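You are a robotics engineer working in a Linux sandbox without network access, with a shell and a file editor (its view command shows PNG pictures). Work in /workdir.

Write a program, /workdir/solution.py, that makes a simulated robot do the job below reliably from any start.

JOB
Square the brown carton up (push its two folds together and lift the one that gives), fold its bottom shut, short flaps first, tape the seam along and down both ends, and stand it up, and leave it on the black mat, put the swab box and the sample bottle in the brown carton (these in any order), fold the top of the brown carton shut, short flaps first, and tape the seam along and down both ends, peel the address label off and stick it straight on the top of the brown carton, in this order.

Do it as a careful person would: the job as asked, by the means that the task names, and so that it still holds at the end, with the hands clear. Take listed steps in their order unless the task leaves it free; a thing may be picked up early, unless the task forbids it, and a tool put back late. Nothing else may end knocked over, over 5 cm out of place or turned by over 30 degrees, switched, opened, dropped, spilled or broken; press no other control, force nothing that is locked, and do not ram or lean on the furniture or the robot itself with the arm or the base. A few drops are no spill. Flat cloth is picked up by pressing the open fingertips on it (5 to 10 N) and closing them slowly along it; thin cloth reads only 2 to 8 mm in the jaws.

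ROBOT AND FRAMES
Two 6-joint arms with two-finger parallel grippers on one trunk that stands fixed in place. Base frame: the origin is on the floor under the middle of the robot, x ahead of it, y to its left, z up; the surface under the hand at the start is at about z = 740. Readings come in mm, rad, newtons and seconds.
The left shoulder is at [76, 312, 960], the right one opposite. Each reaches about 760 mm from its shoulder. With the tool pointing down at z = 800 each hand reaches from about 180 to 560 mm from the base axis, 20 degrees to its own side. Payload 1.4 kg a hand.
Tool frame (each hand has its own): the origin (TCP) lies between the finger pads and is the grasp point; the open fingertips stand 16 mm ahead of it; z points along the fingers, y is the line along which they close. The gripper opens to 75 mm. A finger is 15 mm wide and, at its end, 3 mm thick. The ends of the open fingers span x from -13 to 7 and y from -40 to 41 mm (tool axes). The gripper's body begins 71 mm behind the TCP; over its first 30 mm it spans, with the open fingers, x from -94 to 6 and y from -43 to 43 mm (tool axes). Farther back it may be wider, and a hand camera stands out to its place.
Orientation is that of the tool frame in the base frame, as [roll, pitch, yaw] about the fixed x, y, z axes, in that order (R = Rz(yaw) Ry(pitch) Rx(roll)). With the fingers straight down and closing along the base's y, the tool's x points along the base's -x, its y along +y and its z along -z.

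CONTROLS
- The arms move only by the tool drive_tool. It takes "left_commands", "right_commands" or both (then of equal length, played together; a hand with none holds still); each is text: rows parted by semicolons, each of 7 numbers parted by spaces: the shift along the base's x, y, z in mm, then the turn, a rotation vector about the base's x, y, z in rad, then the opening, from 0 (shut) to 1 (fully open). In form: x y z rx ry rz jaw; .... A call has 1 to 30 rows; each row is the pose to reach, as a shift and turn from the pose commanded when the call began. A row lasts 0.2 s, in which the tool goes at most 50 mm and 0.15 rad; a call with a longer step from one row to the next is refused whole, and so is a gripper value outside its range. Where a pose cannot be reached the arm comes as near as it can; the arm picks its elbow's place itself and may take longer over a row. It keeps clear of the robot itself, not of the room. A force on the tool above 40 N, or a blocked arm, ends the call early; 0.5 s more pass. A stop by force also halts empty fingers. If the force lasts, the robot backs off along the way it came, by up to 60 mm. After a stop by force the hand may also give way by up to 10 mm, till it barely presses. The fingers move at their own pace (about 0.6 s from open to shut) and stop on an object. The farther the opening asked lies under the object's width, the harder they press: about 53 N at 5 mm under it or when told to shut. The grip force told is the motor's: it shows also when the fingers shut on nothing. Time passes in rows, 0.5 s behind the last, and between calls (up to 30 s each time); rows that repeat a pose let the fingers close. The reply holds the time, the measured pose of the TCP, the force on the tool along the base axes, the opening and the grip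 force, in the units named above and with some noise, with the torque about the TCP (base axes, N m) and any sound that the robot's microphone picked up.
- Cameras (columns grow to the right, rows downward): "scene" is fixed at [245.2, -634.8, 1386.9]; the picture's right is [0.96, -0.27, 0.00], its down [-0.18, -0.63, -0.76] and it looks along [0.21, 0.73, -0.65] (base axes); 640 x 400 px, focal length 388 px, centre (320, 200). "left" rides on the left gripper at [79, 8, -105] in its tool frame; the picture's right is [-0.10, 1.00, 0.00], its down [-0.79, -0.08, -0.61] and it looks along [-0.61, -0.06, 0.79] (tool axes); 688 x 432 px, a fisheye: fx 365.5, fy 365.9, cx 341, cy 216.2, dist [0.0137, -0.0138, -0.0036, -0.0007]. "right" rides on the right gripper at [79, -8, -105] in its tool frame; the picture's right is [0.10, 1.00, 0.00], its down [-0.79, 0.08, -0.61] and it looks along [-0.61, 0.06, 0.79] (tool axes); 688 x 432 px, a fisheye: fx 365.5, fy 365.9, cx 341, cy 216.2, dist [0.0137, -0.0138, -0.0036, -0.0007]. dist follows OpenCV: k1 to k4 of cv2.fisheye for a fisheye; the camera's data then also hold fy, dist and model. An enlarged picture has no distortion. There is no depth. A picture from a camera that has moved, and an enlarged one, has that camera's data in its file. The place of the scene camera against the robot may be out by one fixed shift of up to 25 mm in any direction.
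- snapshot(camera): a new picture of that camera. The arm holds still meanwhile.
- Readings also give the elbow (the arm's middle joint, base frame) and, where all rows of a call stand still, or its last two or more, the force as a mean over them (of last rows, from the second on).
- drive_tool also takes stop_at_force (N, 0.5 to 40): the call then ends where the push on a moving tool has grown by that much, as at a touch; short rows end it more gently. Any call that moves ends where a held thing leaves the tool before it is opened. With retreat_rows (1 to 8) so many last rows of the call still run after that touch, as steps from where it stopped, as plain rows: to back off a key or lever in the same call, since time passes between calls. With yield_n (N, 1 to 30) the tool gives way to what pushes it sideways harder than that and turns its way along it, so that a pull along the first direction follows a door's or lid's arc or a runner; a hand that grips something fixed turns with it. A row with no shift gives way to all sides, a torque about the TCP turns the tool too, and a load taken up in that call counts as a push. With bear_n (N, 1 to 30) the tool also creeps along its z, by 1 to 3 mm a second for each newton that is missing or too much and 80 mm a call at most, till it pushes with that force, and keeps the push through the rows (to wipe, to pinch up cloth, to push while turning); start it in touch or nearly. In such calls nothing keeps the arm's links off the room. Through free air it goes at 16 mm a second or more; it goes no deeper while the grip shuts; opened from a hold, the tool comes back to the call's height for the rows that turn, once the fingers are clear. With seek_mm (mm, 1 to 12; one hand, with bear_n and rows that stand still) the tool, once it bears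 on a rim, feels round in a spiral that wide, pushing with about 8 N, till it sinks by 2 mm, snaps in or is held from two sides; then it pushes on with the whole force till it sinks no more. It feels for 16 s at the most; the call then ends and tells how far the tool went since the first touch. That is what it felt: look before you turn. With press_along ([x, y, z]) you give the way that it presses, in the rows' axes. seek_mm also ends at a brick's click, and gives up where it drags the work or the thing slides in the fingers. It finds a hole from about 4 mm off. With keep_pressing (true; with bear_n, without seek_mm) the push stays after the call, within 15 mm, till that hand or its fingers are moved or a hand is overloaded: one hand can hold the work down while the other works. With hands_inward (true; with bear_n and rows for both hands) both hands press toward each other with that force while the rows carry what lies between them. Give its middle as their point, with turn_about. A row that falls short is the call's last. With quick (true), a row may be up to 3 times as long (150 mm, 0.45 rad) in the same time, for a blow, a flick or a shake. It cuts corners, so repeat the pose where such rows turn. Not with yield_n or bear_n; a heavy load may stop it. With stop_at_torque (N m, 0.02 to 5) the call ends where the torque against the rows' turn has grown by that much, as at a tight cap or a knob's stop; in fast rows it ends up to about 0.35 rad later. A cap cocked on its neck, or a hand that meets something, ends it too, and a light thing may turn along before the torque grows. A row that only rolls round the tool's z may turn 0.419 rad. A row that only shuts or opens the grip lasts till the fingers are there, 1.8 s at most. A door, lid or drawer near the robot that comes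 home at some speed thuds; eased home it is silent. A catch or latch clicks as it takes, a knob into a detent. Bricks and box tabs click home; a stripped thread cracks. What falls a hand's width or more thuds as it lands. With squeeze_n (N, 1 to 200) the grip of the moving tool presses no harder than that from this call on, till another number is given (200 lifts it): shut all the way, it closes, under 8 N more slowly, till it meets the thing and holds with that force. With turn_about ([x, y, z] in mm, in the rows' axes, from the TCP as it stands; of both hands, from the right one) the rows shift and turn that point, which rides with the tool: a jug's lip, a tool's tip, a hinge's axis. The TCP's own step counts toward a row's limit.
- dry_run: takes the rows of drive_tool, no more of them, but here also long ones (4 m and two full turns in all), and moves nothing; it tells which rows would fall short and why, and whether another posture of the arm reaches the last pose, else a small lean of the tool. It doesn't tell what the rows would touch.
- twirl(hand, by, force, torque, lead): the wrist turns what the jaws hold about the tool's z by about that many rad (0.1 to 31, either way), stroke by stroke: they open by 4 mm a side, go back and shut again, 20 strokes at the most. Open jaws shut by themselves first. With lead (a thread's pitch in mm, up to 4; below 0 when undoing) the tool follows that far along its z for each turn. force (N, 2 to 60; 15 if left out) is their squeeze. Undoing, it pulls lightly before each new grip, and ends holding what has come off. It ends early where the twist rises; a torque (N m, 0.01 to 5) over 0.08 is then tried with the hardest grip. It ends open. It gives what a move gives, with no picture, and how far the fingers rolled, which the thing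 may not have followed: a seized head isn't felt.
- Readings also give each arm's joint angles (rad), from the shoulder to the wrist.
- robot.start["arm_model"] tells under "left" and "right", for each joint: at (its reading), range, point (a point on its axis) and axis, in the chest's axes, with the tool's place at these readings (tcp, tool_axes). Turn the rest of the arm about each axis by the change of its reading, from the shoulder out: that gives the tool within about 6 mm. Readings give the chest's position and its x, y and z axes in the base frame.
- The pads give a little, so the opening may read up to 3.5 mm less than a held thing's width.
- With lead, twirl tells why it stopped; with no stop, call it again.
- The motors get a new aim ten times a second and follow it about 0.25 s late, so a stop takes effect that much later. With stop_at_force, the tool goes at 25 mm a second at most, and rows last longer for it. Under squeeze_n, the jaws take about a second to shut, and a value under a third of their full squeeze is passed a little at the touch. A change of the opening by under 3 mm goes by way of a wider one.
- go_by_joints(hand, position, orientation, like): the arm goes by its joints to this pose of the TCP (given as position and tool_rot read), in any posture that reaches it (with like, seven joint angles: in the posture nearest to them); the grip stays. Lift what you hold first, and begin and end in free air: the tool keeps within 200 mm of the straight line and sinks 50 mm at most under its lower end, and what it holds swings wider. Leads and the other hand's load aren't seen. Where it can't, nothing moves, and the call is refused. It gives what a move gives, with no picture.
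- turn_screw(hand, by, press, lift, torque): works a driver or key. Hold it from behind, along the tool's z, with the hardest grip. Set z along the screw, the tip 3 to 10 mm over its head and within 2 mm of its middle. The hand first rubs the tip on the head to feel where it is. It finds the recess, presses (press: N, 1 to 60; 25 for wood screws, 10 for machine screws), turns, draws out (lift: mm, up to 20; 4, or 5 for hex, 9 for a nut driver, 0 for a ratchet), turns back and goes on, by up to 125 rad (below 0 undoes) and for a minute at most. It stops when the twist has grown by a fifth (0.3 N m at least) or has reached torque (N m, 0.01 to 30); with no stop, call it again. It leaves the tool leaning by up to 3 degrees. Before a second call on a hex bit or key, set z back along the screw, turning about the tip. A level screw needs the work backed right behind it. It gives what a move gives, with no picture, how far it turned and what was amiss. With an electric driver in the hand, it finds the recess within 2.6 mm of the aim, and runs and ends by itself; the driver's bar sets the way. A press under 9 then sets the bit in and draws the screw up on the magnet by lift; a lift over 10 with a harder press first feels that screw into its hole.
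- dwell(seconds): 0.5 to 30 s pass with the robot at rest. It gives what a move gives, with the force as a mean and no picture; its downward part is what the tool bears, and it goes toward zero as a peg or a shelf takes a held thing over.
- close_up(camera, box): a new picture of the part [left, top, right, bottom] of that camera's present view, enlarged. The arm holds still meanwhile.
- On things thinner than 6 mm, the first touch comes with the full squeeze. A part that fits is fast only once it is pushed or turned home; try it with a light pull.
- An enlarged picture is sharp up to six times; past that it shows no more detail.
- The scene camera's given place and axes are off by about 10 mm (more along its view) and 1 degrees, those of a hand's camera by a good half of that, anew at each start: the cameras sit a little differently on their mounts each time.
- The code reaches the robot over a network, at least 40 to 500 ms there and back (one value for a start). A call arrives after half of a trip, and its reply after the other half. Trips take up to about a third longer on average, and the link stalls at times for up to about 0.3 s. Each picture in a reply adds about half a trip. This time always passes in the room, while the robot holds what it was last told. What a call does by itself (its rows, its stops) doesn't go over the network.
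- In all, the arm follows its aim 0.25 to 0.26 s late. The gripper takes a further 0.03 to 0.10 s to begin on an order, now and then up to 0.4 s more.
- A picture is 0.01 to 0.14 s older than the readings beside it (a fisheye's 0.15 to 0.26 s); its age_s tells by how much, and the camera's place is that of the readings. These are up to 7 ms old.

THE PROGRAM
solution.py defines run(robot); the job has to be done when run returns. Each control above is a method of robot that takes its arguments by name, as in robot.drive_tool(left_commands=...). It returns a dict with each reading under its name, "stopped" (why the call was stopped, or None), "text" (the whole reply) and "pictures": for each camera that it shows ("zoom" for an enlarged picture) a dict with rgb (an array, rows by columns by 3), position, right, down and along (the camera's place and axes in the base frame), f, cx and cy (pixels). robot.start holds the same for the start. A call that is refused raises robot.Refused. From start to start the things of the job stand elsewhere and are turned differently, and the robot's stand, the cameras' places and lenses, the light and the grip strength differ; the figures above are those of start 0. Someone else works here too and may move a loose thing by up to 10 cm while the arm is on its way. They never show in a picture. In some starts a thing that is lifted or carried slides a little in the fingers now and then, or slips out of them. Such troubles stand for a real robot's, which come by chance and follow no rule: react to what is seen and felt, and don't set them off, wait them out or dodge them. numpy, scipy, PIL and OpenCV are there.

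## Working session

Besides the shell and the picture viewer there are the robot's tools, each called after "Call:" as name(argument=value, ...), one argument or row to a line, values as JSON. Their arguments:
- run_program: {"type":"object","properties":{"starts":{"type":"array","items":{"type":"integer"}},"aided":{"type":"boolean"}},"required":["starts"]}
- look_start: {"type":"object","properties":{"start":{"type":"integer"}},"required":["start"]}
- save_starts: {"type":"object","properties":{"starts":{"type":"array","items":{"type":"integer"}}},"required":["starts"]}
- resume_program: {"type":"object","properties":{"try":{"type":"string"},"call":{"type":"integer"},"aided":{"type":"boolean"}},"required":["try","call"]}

Start 0 reads:
time: 0.0
left_position: [250.6, 474.1, 973.9]
left_tool_rot: [3.133, -0.002, -3.14]
left_ft_force: [0.2, 0.1, 0.2]
left_ft_torque: [-0.03, 0.04, -0.01]
left_width: 74.9
left_gripper_force: 0.1
left_joint angles: [-0.635, 0.072, 0.0, 1.775, 1.29, 1.58, -0.634]
left_elbow: [90.5, 320.8, 1223.3]
right_position: [312.5, -114.1, 974.9]
right_tool_rot: [3.138, -0.005, -3.138]
right_ft_force: [-0.2, -0.8, -0.4]
right_ft_torque: [0.01, -0.03, -0.01]
right_width: 75.2
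right_gripper_force: 0.1
right_joint angles: [0.559, 0.304, 0.0, 1.496, 1.346, 1.566, 0.553]
right_elbow: [143.7, -247.0, 1212.6]
chest position: [0.1, 0.2, 959.9]
chest axes: [[1.0, 0.0, 0.0], [0.0, 1.0, 0.0], [0.0, 0.0, 1.0]]
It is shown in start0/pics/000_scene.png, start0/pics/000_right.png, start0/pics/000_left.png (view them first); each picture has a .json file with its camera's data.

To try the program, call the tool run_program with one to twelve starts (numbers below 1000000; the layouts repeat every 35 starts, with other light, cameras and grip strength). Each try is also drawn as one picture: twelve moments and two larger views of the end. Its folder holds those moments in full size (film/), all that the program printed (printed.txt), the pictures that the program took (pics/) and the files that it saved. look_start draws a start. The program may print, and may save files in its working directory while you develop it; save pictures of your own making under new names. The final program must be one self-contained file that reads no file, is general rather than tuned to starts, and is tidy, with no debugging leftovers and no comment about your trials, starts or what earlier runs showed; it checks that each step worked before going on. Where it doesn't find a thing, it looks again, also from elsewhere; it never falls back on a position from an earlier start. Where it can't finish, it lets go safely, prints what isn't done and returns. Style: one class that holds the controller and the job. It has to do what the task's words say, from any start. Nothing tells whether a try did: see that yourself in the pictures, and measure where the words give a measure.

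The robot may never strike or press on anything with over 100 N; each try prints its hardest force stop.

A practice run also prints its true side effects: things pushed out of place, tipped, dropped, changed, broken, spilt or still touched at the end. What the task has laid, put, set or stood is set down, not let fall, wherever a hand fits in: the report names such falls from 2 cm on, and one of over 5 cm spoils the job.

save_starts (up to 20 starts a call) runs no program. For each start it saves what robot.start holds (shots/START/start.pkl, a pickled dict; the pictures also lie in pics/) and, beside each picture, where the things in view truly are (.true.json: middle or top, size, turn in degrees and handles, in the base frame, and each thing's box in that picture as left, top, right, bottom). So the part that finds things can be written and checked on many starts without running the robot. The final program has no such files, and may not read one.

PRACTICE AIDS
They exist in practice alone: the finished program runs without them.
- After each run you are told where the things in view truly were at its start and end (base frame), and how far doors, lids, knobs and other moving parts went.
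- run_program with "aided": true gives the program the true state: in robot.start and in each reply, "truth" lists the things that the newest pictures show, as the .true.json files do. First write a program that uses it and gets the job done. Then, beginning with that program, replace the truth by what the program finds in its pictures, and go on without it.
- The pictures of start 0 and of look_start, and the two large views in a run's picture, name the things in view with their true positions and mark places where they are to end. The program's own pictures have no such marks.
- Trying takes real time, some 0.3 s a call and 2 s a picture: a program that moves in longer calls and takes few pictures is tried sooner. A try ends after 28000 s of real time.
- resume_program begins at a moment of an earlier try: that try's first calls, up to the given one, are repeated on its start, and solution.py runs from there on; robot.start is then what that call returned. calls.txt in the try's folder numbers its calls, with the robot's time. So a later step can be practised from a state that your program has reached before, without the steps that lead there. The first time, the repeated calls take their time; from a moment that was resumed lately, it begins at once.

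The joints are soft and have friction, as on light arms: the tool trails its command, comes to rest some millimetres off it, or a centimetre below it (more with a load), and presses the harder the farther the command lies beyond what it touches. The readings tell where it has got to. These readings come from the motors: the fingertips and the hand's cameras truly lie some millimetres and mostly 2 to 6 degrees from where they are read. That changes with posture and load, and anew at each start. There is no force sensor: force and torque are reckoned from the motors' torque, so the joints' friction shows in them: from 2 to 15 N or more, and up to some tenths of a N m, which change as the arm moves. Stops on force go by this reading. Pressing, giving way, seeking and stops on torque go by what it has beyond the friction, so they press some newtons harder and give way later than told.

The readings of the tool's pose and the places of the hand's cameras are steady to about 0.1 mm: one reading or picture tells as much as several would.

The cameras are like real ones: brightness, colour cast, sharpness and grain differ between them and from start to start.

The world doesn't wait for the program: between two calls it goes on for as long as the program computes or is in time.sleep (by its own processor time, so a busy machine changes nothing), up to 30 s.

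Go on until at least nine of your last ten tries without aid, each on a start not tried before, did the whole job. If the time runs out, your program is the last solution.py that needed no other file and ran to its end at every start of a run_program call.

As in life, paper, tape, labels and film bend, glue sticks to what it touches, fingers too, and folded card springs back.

```bash
cd /workdir; ls -laR . | head -50; cat start0/pics/*.json; nproc; free -g; python3 -V
```

```text
.:
total 16
drwxr-xr-x  4 agent agent 4096 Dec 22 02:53 .
drwxr-xr-x 22 root  root  4096 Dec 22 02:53 ..
drwxr-xr-x  2 agent agent 4096 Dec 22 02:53 pics
drwxr-xr-x  3 agent agent 4096 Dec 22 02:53 start0

./pics:
total 8
drwxr-xr-x 2 agent agent 4096 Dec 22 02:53 .
drwxr-xr-x 4 agent agent 4096 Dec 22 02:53 ..

./start0:
total 12
drwxr-xr-x 3 agent agent 4096 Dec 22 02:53 .
drwxr-xr-x 4 agent agent 4096 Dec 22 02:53 ..
drwxr-xr-x 2 agent agent 4096 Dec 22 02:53 pics

./start0/pics:
total 1088
drwxr-xr-x 2 agent agent   4096 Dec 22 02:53 .
drwxr-xr-x 3 agent agent   4096 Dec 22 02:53 ..
-rw-r--r-- 1 agent agent    273 Jan  1  1970 000_left.json
-rw-r--r-- 1 agent agent 360911 Jan  1  1970 000_left.png
-rw-r--r-- 1 agent agent    271 Jan  1  1970 000_right.json
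-rw-r--r-- 1 agent agent 375445 Jan  1  1970 000_right.png
-rw-r--r-- 1 agent agent    194 Jan  1  1970 000_scene.json
-rw-r--r-- 1 agent agent 350712 Jan  1  1970 000_scene.png
{"position": [171.6, 481.9, 1078.7], "right": [0.0967, 0.9953, 0.01], "down": [0.7869, -0.0826, 0.6115], "along": [0.6094, -0.0513, -0.7911], "f": 365.5, "cx": 341.0, "cy": 216.2, "fy": 365.9, "dist": [0.0137, -0.0138, -0.0036, -0.0007], "model": "fisheye", "age_s": 0.242}{"position": [234.1, -123.3, 1080.9], "right": [-0.1, 0.9949, 0.0043], "down": [0.7895, 0.0768, 0.6089], "along": [0.6055, 0.0643, -0.7933], "f": 365.5, "cx": 341.0, "cy": 216.2, "fy": 365.9, "dist": [0.0137, -0.0138, -0.0036, -0.0007], "model": "fisheye", "age_s": 0.19}{"position": [245.2, -634.8, 1386.9], "right": [0.962, -0.273, 0.0], "down": [-0.1783, -0.6282, -0.7574], "along": [0.2068, 0.7286, -0.653], "f": 388.2, "cx": 320.0, "cy": 200.0, "age_s": 0.036}2
               total        used        free      shared  buff/cache   available
Mem:               3           0           3           0           0           3
Swap:              0           0           0
Python 3.13.15
```

View /workdir/start0/pics/000_scene.png

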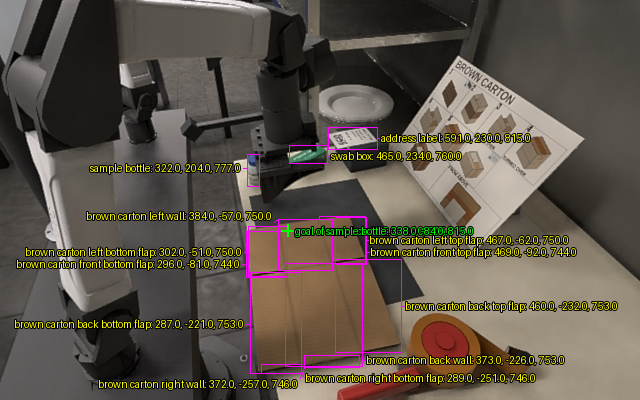

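View /workdir/start0/pics/000_right.png

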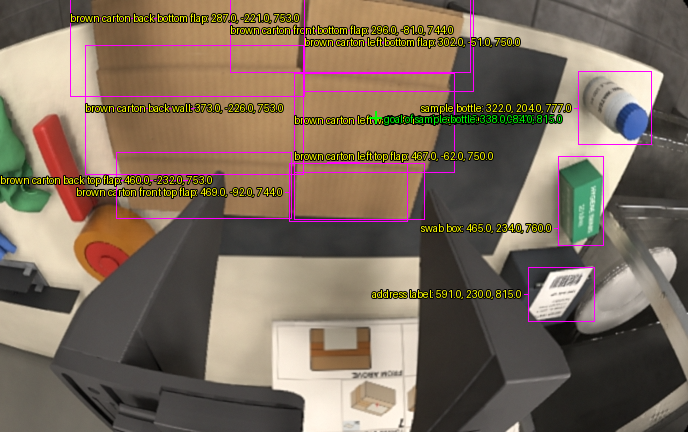

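View /workdir/start0/pics/000_left.png

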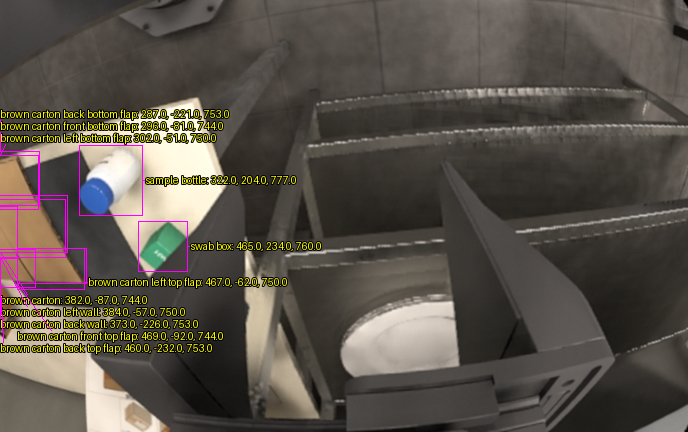

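Call:
save_starts(
  starts=[0,1,2,3,4,5,6,7,8,9,10,11,12,13,14,15,16,17,18,19],
)

```text
shots/0: start.pkl, pics/000_scene.true.json, pics/000_right.true.json, pics/000_left.true.json
shots/1: start.pkl, pics/000_scene.true.json, pics/000_right.true.json, pics/000_left.true.json
shots/2: start.pkl, pics/000_scene.true.json, pics/000_right.true.json, pics/000_left.true.json
shots/3: start.pkl, pics/000_scene.true.json, pics/000_right.true.json, pics/000_left.true.json
shots/4: start.pkl, pics/000_scene.true.json, pics/000_right.true.json, pics/000_left.true.json
shots/5: start.pkl, pics/000_scene.true.json, pics/000_right.true.json, pics/000_left.true.json
shots/6: start.pkl, pics/000_scene.true.json, pics/000_right.true.json, pics/000_left.true.json
shots/7: start.pkl, pics/000_scene.true.json, pics/000_right.true.json, pics/000_left.true.json
shots/8: start.pkl, pics/000_scene.true.json, pics/000_right.true.json, pics/000_left.true.json
shots/9: start.pkl, pics/000_scene.true.json, pics/000_right.true.json, pics/000_left.true.json
shots/10: start.pkl, pics/000_scene.true.json, pics/000_right.true.json, pics/000_left.true.json
shots/11: start.pkl, pics/000_scene.true.json, pics/000_right.true.json, pics/000_left.true.json
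shots/12: start.pkl, pics/000_scene.true.json, pics/000_right.true.json, pics/000_left.true.json
shots/13: start.pkl, pics/000_scene.true.json, pics/000_right.true.json, pics/000_left.true.json
shots/14: start.pkl, pics/000_scene.true.json, pics/000_right.true.json, pics/000_left.true.json
shots/15: start.pkl, pics/000_scene.true.json, pics/000_right.true.json, pics/000_left.true.json
shots/16: start.pkl, pics/000_scene.true.json, pics/000_right.true.json, pics/000_left.true.json
shots/17: start.pkl, pics/000_scene.true.json, pics/000_right.true.json, pics/000_left.true.json
shots/18: start.pkl, pics/000_scene.true.json, pics/000_right.true.json, pics/000_left.true.json
shots/19: start.pkl, pics/000_scene.true.json, pics/000_right.true.json, pics/000_left.true.json
```

Call:
look_start(
  start=1,
)

```text
time: 0.0
left_position: [333.2, 211.7, 975.0]
left_tool_rot: [-3.138, 0.0, 3.14]
left_ft_force: [-0.2, 0.2, 0.2]
left_ft_torque: [0.0, -0.02, 0.0]
left_width: 74.9
left_gripper_force: 0.0
left_joint angles: [0.271, 0.216, 0.0, 1.604, 1.319, 1.567, 0.269]
left_elbow: [137.6, 278.4, 1219.5]
right_position: [265.1, -65.6, 1015.3]
right_tool_rot: [3.142, 0.0, -3.141]
right_ft_force: [-1.1, -0.8, -0.4]
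right_ft_torque: [0.01, 0.01, 0.02]
right_width: 75.1
right_gripper_force: 0.0
right_joint angles: [0.756, 0.283, 0.0, 1.361, 1.497, 1.571, 0.754]
right_elbow: [128.9, -235.4, 1215.8]
chest position: [0.1, 0.1, 960.1]
chest axes: [[1.0, 0.0, 0.0], [0.0, 1.0, 0.0], [0.0, 0.0, 1.0]]
pictures: runs/002_start1/pics/000_scene.png, runs/002_start1/pics/000_right.png, runs/002_start1/pics/000_left.png
```

```bash
cd /workdir; ls shots/0 shots/0/pics; cat shots/0/pics/000_scene.true.json; echo; python3 -c "
import pickle
d=pickle.load(open('shots/0/start.pkl','rb'))
for k,v in d.items():
    if k=='pictures':
        for c,p in v.items(): print(c,{a:(b if a!='rgb' else b.shape) for a,b in p.items()})
    else: print(k,v)
"
```

```text
shots/0:
pics
start.pkl

shots/0/pics:
000_left.json
000_left.png
000_left.true.json
000_right.json
000_right.png
000_right.true.json
000_scene.json
000_scene.png
000_scene.true.json
{"time_s": 0.0, "things": [{"name": "brown carton", "centre": [382.0, -87.0, 744.0], "size": [200.0, 101.0, 4.0], "yaw": -94.0, "tilt": 0, "foot_top_z": [742.0, 745.0]}, {"name": "black mat", "top": [435.0, -50.0, 742.0], "size": [390.0, 290.0], "yaw": -90.0}, {"name": "swab box", "centre": [465.0, 234.0, 760.0], "size": [105.0, 45.0, 40.0], "yaw": 28.0, "tilt": 0, "foot_top_z": [740.0, 780.0], "box": [289, 145, 327, 163]}, {"name": "brown carton inside", "top": [338.0, -84.0, 815.0], "size": [188.0, 128.0], "yaw": -94.0}, {"name": "sample bottle", "centre": [322.0, 204.0, 777.0], "size": [46.0, 46.0, 74.0], "yaw": -44.0, "tilt": 0, "foot_top_z": [740.0, 814.0], "box": [247, 154, 259, 186]}, {"name": "address label", "centre": [591.0, 230.0, 815.0], "size": [76.0, 114.0, 0.0], "yaw": -86.0, "tilt": 0, "foot_top_z": [814.0, 816.0], "box": [328, 127, 377, 149]}, {"name":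 "brown carton left bottom flap", "centre": [302.0, -51.0, 750.0], "handles": [[273.0, -72.0, 751.0]], "moves": "turns", "axis": [-0.06, -1.0, 0.03], "pivot": [338.0, -54.0, 750.0], "now": 0.0, "shut_open": [90.0, 0.0], "box": [248, 226, 287, 276]}, {"name": "brown carton front bottom flap", "centre": [296.0, -81.0, 744.0], "handles": [[271.0, -47.0, 744.0]], "moves": "turns", "axis": [0.06, 1.0, 0.0], "pivot": [332.0, -83.0, 744.0], "now": 0.0, "shut_open": [90.0, 0.0], "box": [246, 231, 285, 277]}, {"name": "brown carton left wall", "centre": [384.0, -57.0, 750.0], "moves": "turns", "axis": [-1.0, 0.06, 0.0], "pivot": [380.0, -127.0, 751.0], "now": 2.0, "shut_open": [90.0, 0.0], "box": [278, 219, 332, 270]}, {"name": "brown carton back bottom flap", "centre": [287.0, -221.0, 753.0], "handles": [[258.0, -251.0, 753.0]], "moves": "turns", "axis": [-0.06, -1.0, 0.0], "pivot": [323.0, -223.0, 753.0], "now": 0.0, "shut_open": [90.0, 0.0], "box": [250, 272, 301, 373]}, {"name": "brown carton back wall", "centre": [373.0, -226.0, 753.0], "moves": "turns", "axis": [-1.0, 0.06, 0.0], "pivot": [367.0, -326.0, 751.0], "now": 178.0, "shut_open": [90.0, 0.0], "box": [285, 263, 362, 366]}, {"name": "brown carton right bottom flap", "centre": [289.0, -251.0, 746.0], "handles": [[264.0, -227.0, 745.0]], "moves": "turns", "axis": [0.06, 1.0, -0.03], "pivot": [325.0, -253.0, 746.0], "now": -0.0, "shut_open": [90.0, 0.0], "box": [261, 364, 301, 373]}, {"name": "brown carton left top flap", "centre": [467.0, -62.0, 750.0], "handles": [[494.0, -64.0, 750.0]], "moves": "turns", "axis": [0.06, 1.0, -0.03], "pivot": [431.0, -60.0, 750.0], "now": 0.0, "shut_open": [90.0, 0.0], "box": [319, 216, 365, 263]}, {"name": "brown carton right wall", "centre": [372.0, -257.0, 746.0], "moves": "turns",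 "axis": [-1.0, 0.06, 0.0], "pivot": [376.0, -187.0, 745.0], "now": 2.0, "shut_open": [90.0, 0.0], "box": [304, 355, 359, 367]}, {"name": "brown carton front top flap", "centre": [469.0, -92.0, 744.0], "handles": [[496.0, -94.0, 744.0]], "moves": "turns", "axis": [-0.06, -1.0, 0.0], "pivot": [433.0, -90.0, 744.0], "now": 0.0, "shut_open": [90.0, 0.0], "box": [335, 217, 366, 264]}, {"name": "brown carton back top flap", "centre": [460.0, -232.0, 753.0], "handles": [[487.0, -234.0, 753.0]], "moves": "turns", "axis": [0.06, 1.0, 0.0], "pivot": [424.0, -230.0, 753.0], "now": 0.0, "shut_open": [90.0, 0.0], "box": [335, 259, 401, 352]}]}
stopped None
text time: 0.0
left_position: [250.6, 474.1, 973.9]
left_tool_rot: [3.133, -0.002, -3.14]
left_ft_force: [0.2, 0.1, 0.2]
left_ft_torque: [-0.03, 0.04, -0.01]
left_width: 74.9
left_gripper_force: 0.1
left_joint angles: [-0.635, 0.072, 0.0, 1.775, 1.29, 1.58, -0.634]
left_elbow: [90.5, 320.8, 1223.3]
right_position: [312.5, -114.1, 974.9]
right_tool_rot: [3.138, -0.005, -3.138]
right_ft_force: [-0.2, -0.8, -0.4]
right_ft_torque: [0.01, -0.03, -0.01]
right_width: 75.2
right_gripper_force: 0.1
right_joint angles: [0.559, 0.304, 0.0, 1.496, 1.346, 1.566, 0.553]
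right_elbow: [143.7, -247.0, 1212.6]
chest position: [0.1, 0.2, 959.9]
chest axes: [[1.0, 0.0, 0.0], [0.0, 1.0, 0.0], [0.0, 0.0, 1.0]]
time 0.0
left_position [250.6, 474.1, 973.9]
left_tool_rot [3.133, -0.002, -3.14]
left_ft_force [0.2, 0.1, 0.2]
left_ft_torque [-0.03, 0.04, -0.01]
left_width 74.9
left_gripper_force 0.1
left_joint angles [-0.635, 0.072, 0.0, 1.775, 1.29, 1.58, -0.634]
left_elbow [90.5, 320.8, 1223.3]
right_position [312.5, -114.1, 974.9]
right_tool_rot [3.138, -0.005, -3.138]
right_ft_force [-0.2, -0.8, -0.4]
right_ft_torque [0.01, -0.03, -0.01]
right_width 75.2
right_gripper_force 0.1
right_joint angles [0.559, 0.304, 0.0, 1.496, 1.346, 1.566, 0.553]
right_elbow [143.7, -247.0, 1212.6]
chest position [0.1, 0.2, 959.9]
chest axes [[1.0, 0.0, 0.0], [0.0, 1.0, 0.0], [0.0, 0.0, 1.0]]
scene {'position': array([ 245.2, -634.8, 1386.9]), 'right': array([ 0.962, -0.273,  0.   ]), 'down': array([-0.1783, -0.6282, -0.7574]), 'along': array([ 0.2068,  0.7286, -0.653 ]), 'f': 388.2, 'cx': 320.0, 'cy': 200.0, 'age_s': 0.036, 'rgb': (400, 640, 3)}
right {'position': array([ 234.1, -123.3, 1080.9]), 'right': array([-0.1   ,  0.9949,  0.0043]), 'down': array([0.7895, 0.0768, 0.6089]), 'along': array([ 0.6055,  0.0643, -0.7933]), 'f': 365.5, 'cx': 341.0, 'cy': 216.2, 'fy': 365.9, 'dist': array([ 0.0137, -0.0138, -0.0036, -0.0007]), 'model': 'fisheye', 'age_s': 0.19, 'rgb': (432, 688, 3)}
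left {'position': array([ 171.6,  481.9, 1078.7]), 'right': array([0.0967, 0.9953, 0.01  ]), 'down': array([ 0.7869, -0.0826,  0.6115]), 'along': array([ 0.6094, -0.0513, -0.7911]), 'f': 365.5, 'cx': 341.0, 'cy': 216.2, 'fy': 365.9, 'dist': array([ 0.0137, -0.0138, -0.0036, -0.0007]), 'model': 'fisheye', 'age_s': 0.242, 'rgb': (432, 688, 3)}
arm_model {'left': {'at': [-0.6346, 0.07243, 0.0, 1.77535, 1.28945, 1.57882, -0.63286], 'range': [[-2.58309, 3.01942], [-1.53589, 2.05949], [0.0, 0.0], [0.03491, 3.05433], [-1.53589, 1.53589], [0.03491, 3.10669], [-2.05949, 2.05949]], 'point': [[60.0, 300.0, -40.9], [76.1, 311.8, 0.0], [76.1, 311.8, 0.0], [91.5, 323.2, 263.3], [294.5, 472.6, 254.1], [326.6, 496.2, 180.2], [294.7, 473.1, 144.8]], 'axis': [[0.0, 0.0, -1.0], [-0.5928, 0.8053, 0.0], [0.0, 0.0, 0.0], [-0.5928, 0.8053, 0.0], [-0.5928, 0.8053, 0.0], [0.8053, 0.5928, 0.0045], [0.0011, -0.0091, 1.0]], 'slides': [False, False, False, False, False, False, False], 'tcp': [250.6, 474.2, 13.8], 'tool_axes': [[-1.0, -0.0017, 0.0011], [-0.0016, 1.0, 0.0091], [-0.0011, 0.0091, -1.0]]}, 'right': {'at': [0.55781, 0.30316, 0.0, 1.49575, 1.346, 1.56521, 0.55379], 'range': [[-2.58309, 3.01942], [-1.53589, 2.05949], [0.0, 0.0], [0.03491, 3.05433], [-1.53589, 1.53589], [0.03491, 3.10669], [-2.05949, 2.05949]], 'point': [[60.0, -300.0, -40.9], [77.0, -289.4, 0.0], [77.0, -289.4, 0.0], [143.8, -247.7, 252.0], [357.8, -114.2, 255.0], [391.1, -93.4, 180.9], [357.4, -114.2, 145.7]], 'axis': [[0.0, 0.0, 1.0], [-0.5293, 0.8484, 0.0], [0.0, 0.0, 0.0], [-0.5293, 0.8484, 0.0], [-0.5293, 0.8484, 0.0], [-0.8484, -0.5293, 0.0033], [-0.0058, 0.003, -1.0]], 'slides': [False, False, False, False, False, False, False], 'tcp': [312.7, -114.0, 15.0], 'tool_axes': [[-1.0, -0.0039, 0.0058], [-0.0039, 1.0, 0.003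], [-0.0058, 0.003, -1.0]]}}
```

View /workdir/runs/002_start1/pics/000_scene.png

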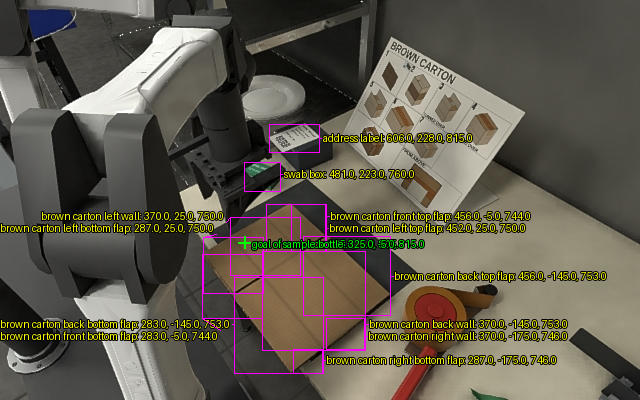

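Call:
save_starts(
  starts=[20,21,22,23,24,25,26,27,28,29,30,31,32,33,34],
)

```text
shots/20: start.pkl, pics/000_scene.true.json, pics/000_right.true.json, pics/000_left.true.json
shots/21: start.pkl, pics/000_scene.true.json, pics/000_right.true.json, pics/000_left.true.json
shots/22: start.pkl, pics/000_scene.true.json, pics/000_right.true.json, pics/000_left.true.json
shots/23: start.pkl, pics/000_scene.true.json, pics/000_right.true.json, pics/000_left.true.json
shots/24: start.pkl, pics/000_scene.true.json, pics/000_right.true.json, pics/000_left.true.json
shots/25: start.pkl, pics/000_scene.true.json, pics/000_right.true.json, pics/000_left.true.json
shots/26: start.pkl, pics/000_scene.true.json, pics/000_right.true.json, pics/000_left.true.json
shots/27: start.pkl, pics/000_scene.true.json, pics/000_right.true.json, pics/000_left.true.json
shots/28: start.pkl, pics/000_scene.true.json, pics/000_right.true.json, pics/000_left.true.json
shots/29: start.pkl, pics/000_scene.true.json, pics/000_right.true.json, pics/000_left.true.json
shots/30: start.pkl, pics/000_scene.true.json, pics/000_right.true.json, pics/000_left.true.json
shots/31: start.pkl, pics/000_scene.true.json, pics/000_right.true.json, pics/000_left.true.json
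shots/32: start.pkl, pics/000_scene.true.json, pics/000_right.true.json, pics/000_left.true.json
shots/33: start.pkl, pics/000_scene.true.json, pics/000_right.true.json, pics/000_left.true.json
shots/34: start.pkl, pics/000_scene.true.json, pics/000_right.true.json, pics/000_left.true.json
```

```bash
cd /workdir; mkdir -p dev view; cat > dev/sheet.py <<'E'
import pickle,sys,numpy as np,cv2,json
from PIL import Image
def sheet(ims,cols,fn,scale=1):
    h=max(i.shape[0] for i in ims);w=max(i.shape[1] for i in ims)
    rows=(len(ims)+cols-1)//cols
    S=np.zeros((rows*h,cols*w,3),np.uint8)
    for k,i in enumerate(ims):
        S[k//cols*h:k//cols*h+i.shape[0],k%cols*w:k%cols*w+i.shape[1]]=i
    if scale!=1:S=cv2.resize(S,None,fx=scale,fy=scale,interpolation=cv2.INTER_AREA)
    Image.fromarray(S).save(fn)
if __name__=='__main__':
    for b in range(3):
        ims=[]
        for s in range(b*12,min(35,b*12+12)):
            d=pickle.load(open(f'shots/{s}/start.pkl','rb'))
            im=d['pictures']['scene']['rgb'].copy()
            cv2.putText(im,str(s),(5,25),0,0.9,(255,255,0),2)
            ims.append(im)
        sheet(ims,3,f'view/scene{b}.png')
E
python3 dev/sheet.py
python3 - <<'E'
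import json,pickle,numpy as np
names=set()
for s in range(35):
    T={}
    for c in ['scene','left','right']:
        for t in json.load(open(f'/workdir/shots/{s}/pics/000_{c}.true.json'))['things']:
            T[t['name']]=t
    names|=set(T)
    d=pickle.load(open(f'/workdir/shots/{s}/start.pkl','rb'))
    def f(n):
        t=T.get(n)
        if not t: return '-'
        return '%s %s y%s'%([int(x) for x in t.get('centre',t.get('top'))],[int(x) for x in t['size']],int(t['yaw']))
    print(s,'|',f('brown carton'),'|',f('black mat'),'|',f('swab box'),'|',f('sample bottle'),'|',f('address label'),'| cam',d['pictures']['scene']['position'], d['chest position'])
print(names)
E
```

```text
0 | [382, -87, 744] [200, 101, 4] y-94 | [435, -50, 742] [390, 290] y-90 | [465, 234, 760] [105, 45, 40] y28 | [322, 204, 777] [46, 46, 74] y-44 | [591, 230, 815] [76, 114, 0] y-86 | cam [ 245.2 -634.8 1386.9] [0.1, 0.2, 959.9]
1 | [370, -5, 744] [200, 101, 4] y-90 | [435, -50, 742] [390, 290] y-90 | [481, 223, 760] [105, 45, 40] y-66 | [388, 245, 777] [46, 46, 74] y81 | [606, 228, 815] [76, 114, 0] y-96 | cam [ 122.  -491.8 1466.1] [0.1, 0.1, 960.1]
2 | - | [485, 0, 742] [390, 290] y-90 | [448, 270, 760] [105, 45, 40] y-179 | [358, 228, 777] [46, 46, 74] y-94 | [640, 275, 815] [76, 114, 0] y-90 | cam [ 236.4 -449.4 1537.6] [-0.2, 0.1, 959.9]
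3 | [380, 70, 744] [200, 101, 4] y-90 | [385, 0, 742] [390, 290] y-90 | [307, 259, 760] [105, 45, 40] y50 | [425, 329, 777] [46, 46, 74] y29 | [540, 275, 815] [76, 114, 0] y-90 | cam [ 283.8 -608.3 1353.6] [0.0, -0.1, 959.9]
4 | [435, -67, 744] [200, 101, 4] y-32 | [435, -50, 742] [390, 290] y-90 | [457, 215, 760] [105, 45, 40] y145 | [325, 238, 777] [46, 46, 74] y128 | [610, 200, 815] [76, 114, 0] y-69 | cam [ 133.2 -822.  1722.3] [0.1, 0.2, 960.0]
5 | [456, -28, 744] [200, 101, 4] y-64 | [435, -50, 742] [390, 290] y-90 | [492, 224, 760] [105, 45, 40] y73 | [385, 213, 777] [46, 46, 74] y8 | [581, 230, 815] [76, 114, 0] y-93 | cam [ 242.  -552.9 1435.2] [-0.2, 0.0, 959.8]
6 | [321, 80, 744] [200, 101, 4] y-84 | [335, 0, 742] [390, 290] y-90 | [353, 259, 760] [105, 45, 40] y-20 | [221, 312, 777] [46, 46, 74] y-179 | [526, 285, 815] [76, 114, 0] y-92 | cam [ 113.7 -555.  1465.5] [0.1, 0.1, 960.0]
7 | [402, -6, 744] [200, 101, 4] y-91 | [385, 0, 742] [390, 290] y-90 | [379, 278, 760] [105, 45, 40] y112 | [251, 243, 777] [46, 46, 74] y-80 | [564, 248, 815] [76, 114, 0] y-73 | cam [-143.7  957.8 1493.8] [0.1, -0.1, 959.9]
8 | [430, 70, 744] [200, 101, 4] y-90 | [435, 0, 742] [390, 290] y-90 | [503, 287, 760] [105, 45, 40] y88 | [363, 324, 777] [46, 46, 74] y83 | [590, 275, 815] [76, 114, 0] y-90 | cam [  51.8 -644.2 1756. ] [-0.2, -0.1, 960.0]
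9 | [437, -39, 744] [200, 101, 4] y-91 | [435, -50, 742] [390, 290] y-90 | [478, 220, 760] [105, 45, 40] y-127 | [366, 220, 777] [46, 46, 74] y110 | [590, 225, 815] [76, 114, 0] y-90 | cam [ 117.4 -496.8 1517.1] [-0.1, 0.2, 959.7]
10 | [456, 59, 744] [200, 101, 4] y-69 | [485, 0, 742] [390, 290] y-90 | [549, 243, 760] [105, 45, 40] y3 | [382, 289, 777] [46, 46, 74] y124 | [653, 289, 815] [76, 114, 0] y-90 | cam [ 324.6 -448.5 1536.1] [0.1, -0.1, 960.1]
11 | [509, -41, 744] [200, 101, 4] y-118 | [485, -50, 742] [390, 290] y-90 | [504, 236, 760] [105, 45, 40] y103 | [418, 257, 777] [46, 46, 74] y-122 | [618, 231, 815] [76, 114, 0] y-97 | cam [ 186.5 -799.  1724. ] [0.0, -0.1, 959.9]
12 | [498, -83, 744] [200, 101, 4] y-78 | [485, -100, 742] [390, 290] y-90 | [372, 77, 762] [105, 45, 40] y-97 | [485, 178, 777] [46, 46, 74] y-139 | [627, 179, 815] [76, 114, 0] y-101 | cam [ 326.2 -678.  1401.4] [-0.1, -0.1, 960.0]
13 | [445, -35, 744] [200, 101, 4] y-81 | [435, -50, 742] [390, 290] y-90 | [464, 232, 760] [105, 45, 40] y136 | [365, 214, 777] [46, 46, 74] y-14 | [597, 224, 815] [76, 114, 0] y-92 | cam [ 271.7 -602.  1502.9] [0.1, -0.2, 959.9]
14 | [407, -12, 744] [200, 101, 4] y-57 | [385, -50, 742] [390, 290] y-90 | [442, 217, 760] [105, 45, 40] y22 | [310, 214, 777] [46, 46, 74] y122 | [550, 229, 815] [76, 114, 0] y-90 | cam [ 238.1 -586.3 1481.6] [0.1, -0.2, 959.8]
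15 | [427, -36, 744] [200, 101, 4] y-81 | [485, 0, 742] [390, 290] y-90 | [504, 291, 760] [105, 45, 40] y-150 | [384, 235, 777] [46, 46, 74] y72 | [635, 279, 815] [76, 114, 0] y-91 | cam [  94.9 -832.6 1610.1] [0.1, 0.0, 959.9]
16 | [540, -203, 744] [200, 101, 4] y-116 | [535, -150, 742] [390, 290] y-90 | [542, 165, 760] [105, 45, 40] y166 | [485, 79, 777] [46, 46, 74] y-141 | [705, 113, 815] [76, 114, 0] y-101 | cam [ 324.2 -605.2 1619.1] [-0.0, 0.1, 960.1]
17 | [426, 51, 744] [200, 101, 4] y-79 | [435, 0, 742] [390, 290] y-90 | [319, 285, 760] [105, 45, 40] y-91 | [435, 338, 777] [46, 46, 74] y79 | [569, 278, 815] [76, 114, 0] y-110 | cam [ 342.5 -474.5 1567.8] [0.0, 0.0, 960.0]
18 | [357, -27, 744] [200, 101, 4] y-99 | [335, -50, 742] [390, 290] y-90 | [367, 223, 760] [105, 45, 40] y3 | [246, 220, 777] [46, 46, 74] y87 | [526, 211, 815] [76, 114, 0] y-89 | cam [  35.  1321.3 1745.6] [0.0, 0.0, 959.9]
19 | [485, -61, 744] [200, 101, 4] y-78 | [485, -100, 742] [390, 290] y-90 | [556, 161, 760] [105, 45, 40] y86 | [457, 189, 777] [46, 46, 74] y78 | [644, 172, 815] [76, 114, 0] y-97 | cam [ 130.2 -877.5 1768.3] [0.0, -0.1, 960.0]
20 | [428, -27, 744] [200, 101, 4] y-68 | [435, -50, 742] [390, 290] y-90 | [400, 251, 760] [105, 45, 40] y17 | [501, 178, 777] [46, 46, 74] y-93 | [619, 213, 815] [76, 114, 0] y-105 | cam [ 194.4 -559.1 1496.8] [0.0, -0.1, 960.2]
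21 | [430, 120, 744] [200, 101, 4] y-90 | [435, 50, 742] [390, 290] y-90 | [476, 294, 761] [105, 45, 40] y-137 | [299, 335, 777] [46, 46, 74] y43 | [590, 325, 815] [76, 114, 0] y-90 | cam [-389.1 1161.7 1810. ] [-0.0, -0.1, 960.3]
22 | [380, 70, 744] [200, 101, 4] y-90 | [385, 0, 742] [390, 290] y-90 | [383, 231, 760] [105, 45, 40] y-176 | [256, 332, 777] [46, 46, 74] y-107 | [540, 275, 815] [76, 114, 0] y-90 | cam [ 154.1 -629.9 1322.3] [-0.0, -0.1, 960.0]
23 | [471, 9, 744] [200, 101, 4] y-65 | [435, -50, 742] [390, 290] y-90 | [476, 222, 760] [105, 45, 40] y102 | [324, 210, 777] [46, 46, 74] y-165 | [573, 236, 815] [76, 114, 0] y-90 | cam [ 262.   664.3 1533.5] [-0.1, 0.2, 959.9]
24 | [399, 90, 744] [200, 101, 4] y-98 | [385, 50, 742] [390, 290] y-90 | [399, 324, 760] [105, 45, 40] y91 | [316, 306, 777] [46, 46, 74] y-113 | [488, 331, 815] [76, 114, 0] y-88 | cam [-320.7 1571.4 2210.5] [-0.0, 0.2, 959.8]
25 | [453, -125, 744] [200, 101, 4] y-79 | [485, -150, 742] [390, 290] y-90 | [427, 145, 760] [105, 45, 40] y-136 | [659, -56, 777] [46, 46, 74] y-168 | [604, 120, 815] [76, 114, 0] y-102 | cam [  391.8 -1097.7  1615. ] [0.0, 0.1, 959.9]
26 | [343, -55, 744] [200, 101, 4] y26 | [335, -50, 742] [390, 290] y-90 | [361, 213, 760] [105, 45, 40] y72 | [252, 272, 777] [46, 46, 74] y-164 | [469, 233, 815] [76, 114, 0] y-91 | cam [ -89.3 1027.9 1491.7] [-0.0, 0.1, 960.0]
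27 | [474, -26, 744] [200, 101, 4] y-79 | [435, -50, 742] [390, 290] y-90 | [466, 238, 760] [105, 45, 40] y-100 | [342, 246, 777] [46, 46, 74] y4 | [560, 222, 815] [76, 114, 0] y-101 | cam [ 359.2  719.9 1309.7] [-0.1, -0.0, 960.1]
28 | [430, 120, 744] [200, 101, 4] y-90 | [435, 50, 742] [390, 290] y-90 | [359, 333, 760] [105, 45, 40] y9 | [486, 370, 777] [46, 46, 74] y-50 | [590, 325, 815] [76, 114, 0] y-90 | cam [ 285.4 -519.1 1400.6] [0.1, 0.0, 960.0]
29 | [396, 10, 744] [200, 101, 4] y-107 | [385, -50, 742] [390, 290] y-90 | [442, 225, 760] [105, 45, 40] y-18 | [315, 227, 777] [46, 46, 74] y-132 | [554, 223, 815] [76, 114, 0] y-88 | cam [ 235.2 -549.6 1406.3] [0.1, 0.2, 960.1]
30 | [461, -11, 744] [200, 101, 4] y-104 | [435, -50, 742] [390, 290] y-90 | [462, 241, 760] [105, 45, 40] y83 | [314, 211, 777] [46, 46, 74] y-89 | [565, 225, 815] [76, 114, 0] y-98 | cam [ 306.5 -634.7 1402. ] [0.1, 0.0, 960.0]
31 | [325, 64, 744] [200, 101, 4] y-89 | [335, 50, 742] [390, 290] y-90 | [420, 348, 760] [105, 45, 40] y-89 | [231, 352, 777] [46, 46, 74] y-145 | [519, 306, 815] [76, 114, 0] y-81 | cam [-138.2  880.6 1707.1] [-0.0, -0.1, 960.0]
32 | - | [485, 0, 742] [390, 290] y-90 | [470, 242, 760] [105, 45, 40] y-171 | [677, 172, 777] [46, 46, 74] y-76 | [640, 275, 815] [76, 114, 0] y-90 | cam [ 156.  -674.5 1712. ] [-0.1, 0.0, 960.0]
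33 | [480, -30, 744] [200, 101, 4] y-90 | [485, -100, 742] [390, 290] y-90 | [502, 192, 760] [105, 45, 40] y-168 | [380, 238, 777] [46, 46, 74] y-66 | [640, 175, 815] [76, 114, 0] y-90 | cam [ 365.6 -593.2 1495.5] [-0.0, 0.0, 959.9]
34 | - | [485, 50, 742] [390, 290] y-90 | [510, 328, 760] [105, 45, 40] y146 | [389, 319, 777] [46, 46, 74] y-112 | [635, 328, 815] [76, 114, 0] y-87 | cam [ 358.2 -478.1 1593. ] [-0.0, -0.0, 960.1]
{'brown carton', 'swab box', 'sample bottle', 'address label', 'brown carton left bottom flap', 'red tape gun', 'brown carton right bottom flap', 'brown carton right top flap', 'brown carton right wall', 'brown carton left wall', 'brown carton left top flap', 'label feeder', 'brown carton back bottom flap', 'brown carton back top flap', 'brown carton inside', 'brown carton front bottom flap', 'brown carton front top flap', 'black mat', 'brown carton back wall'}
```

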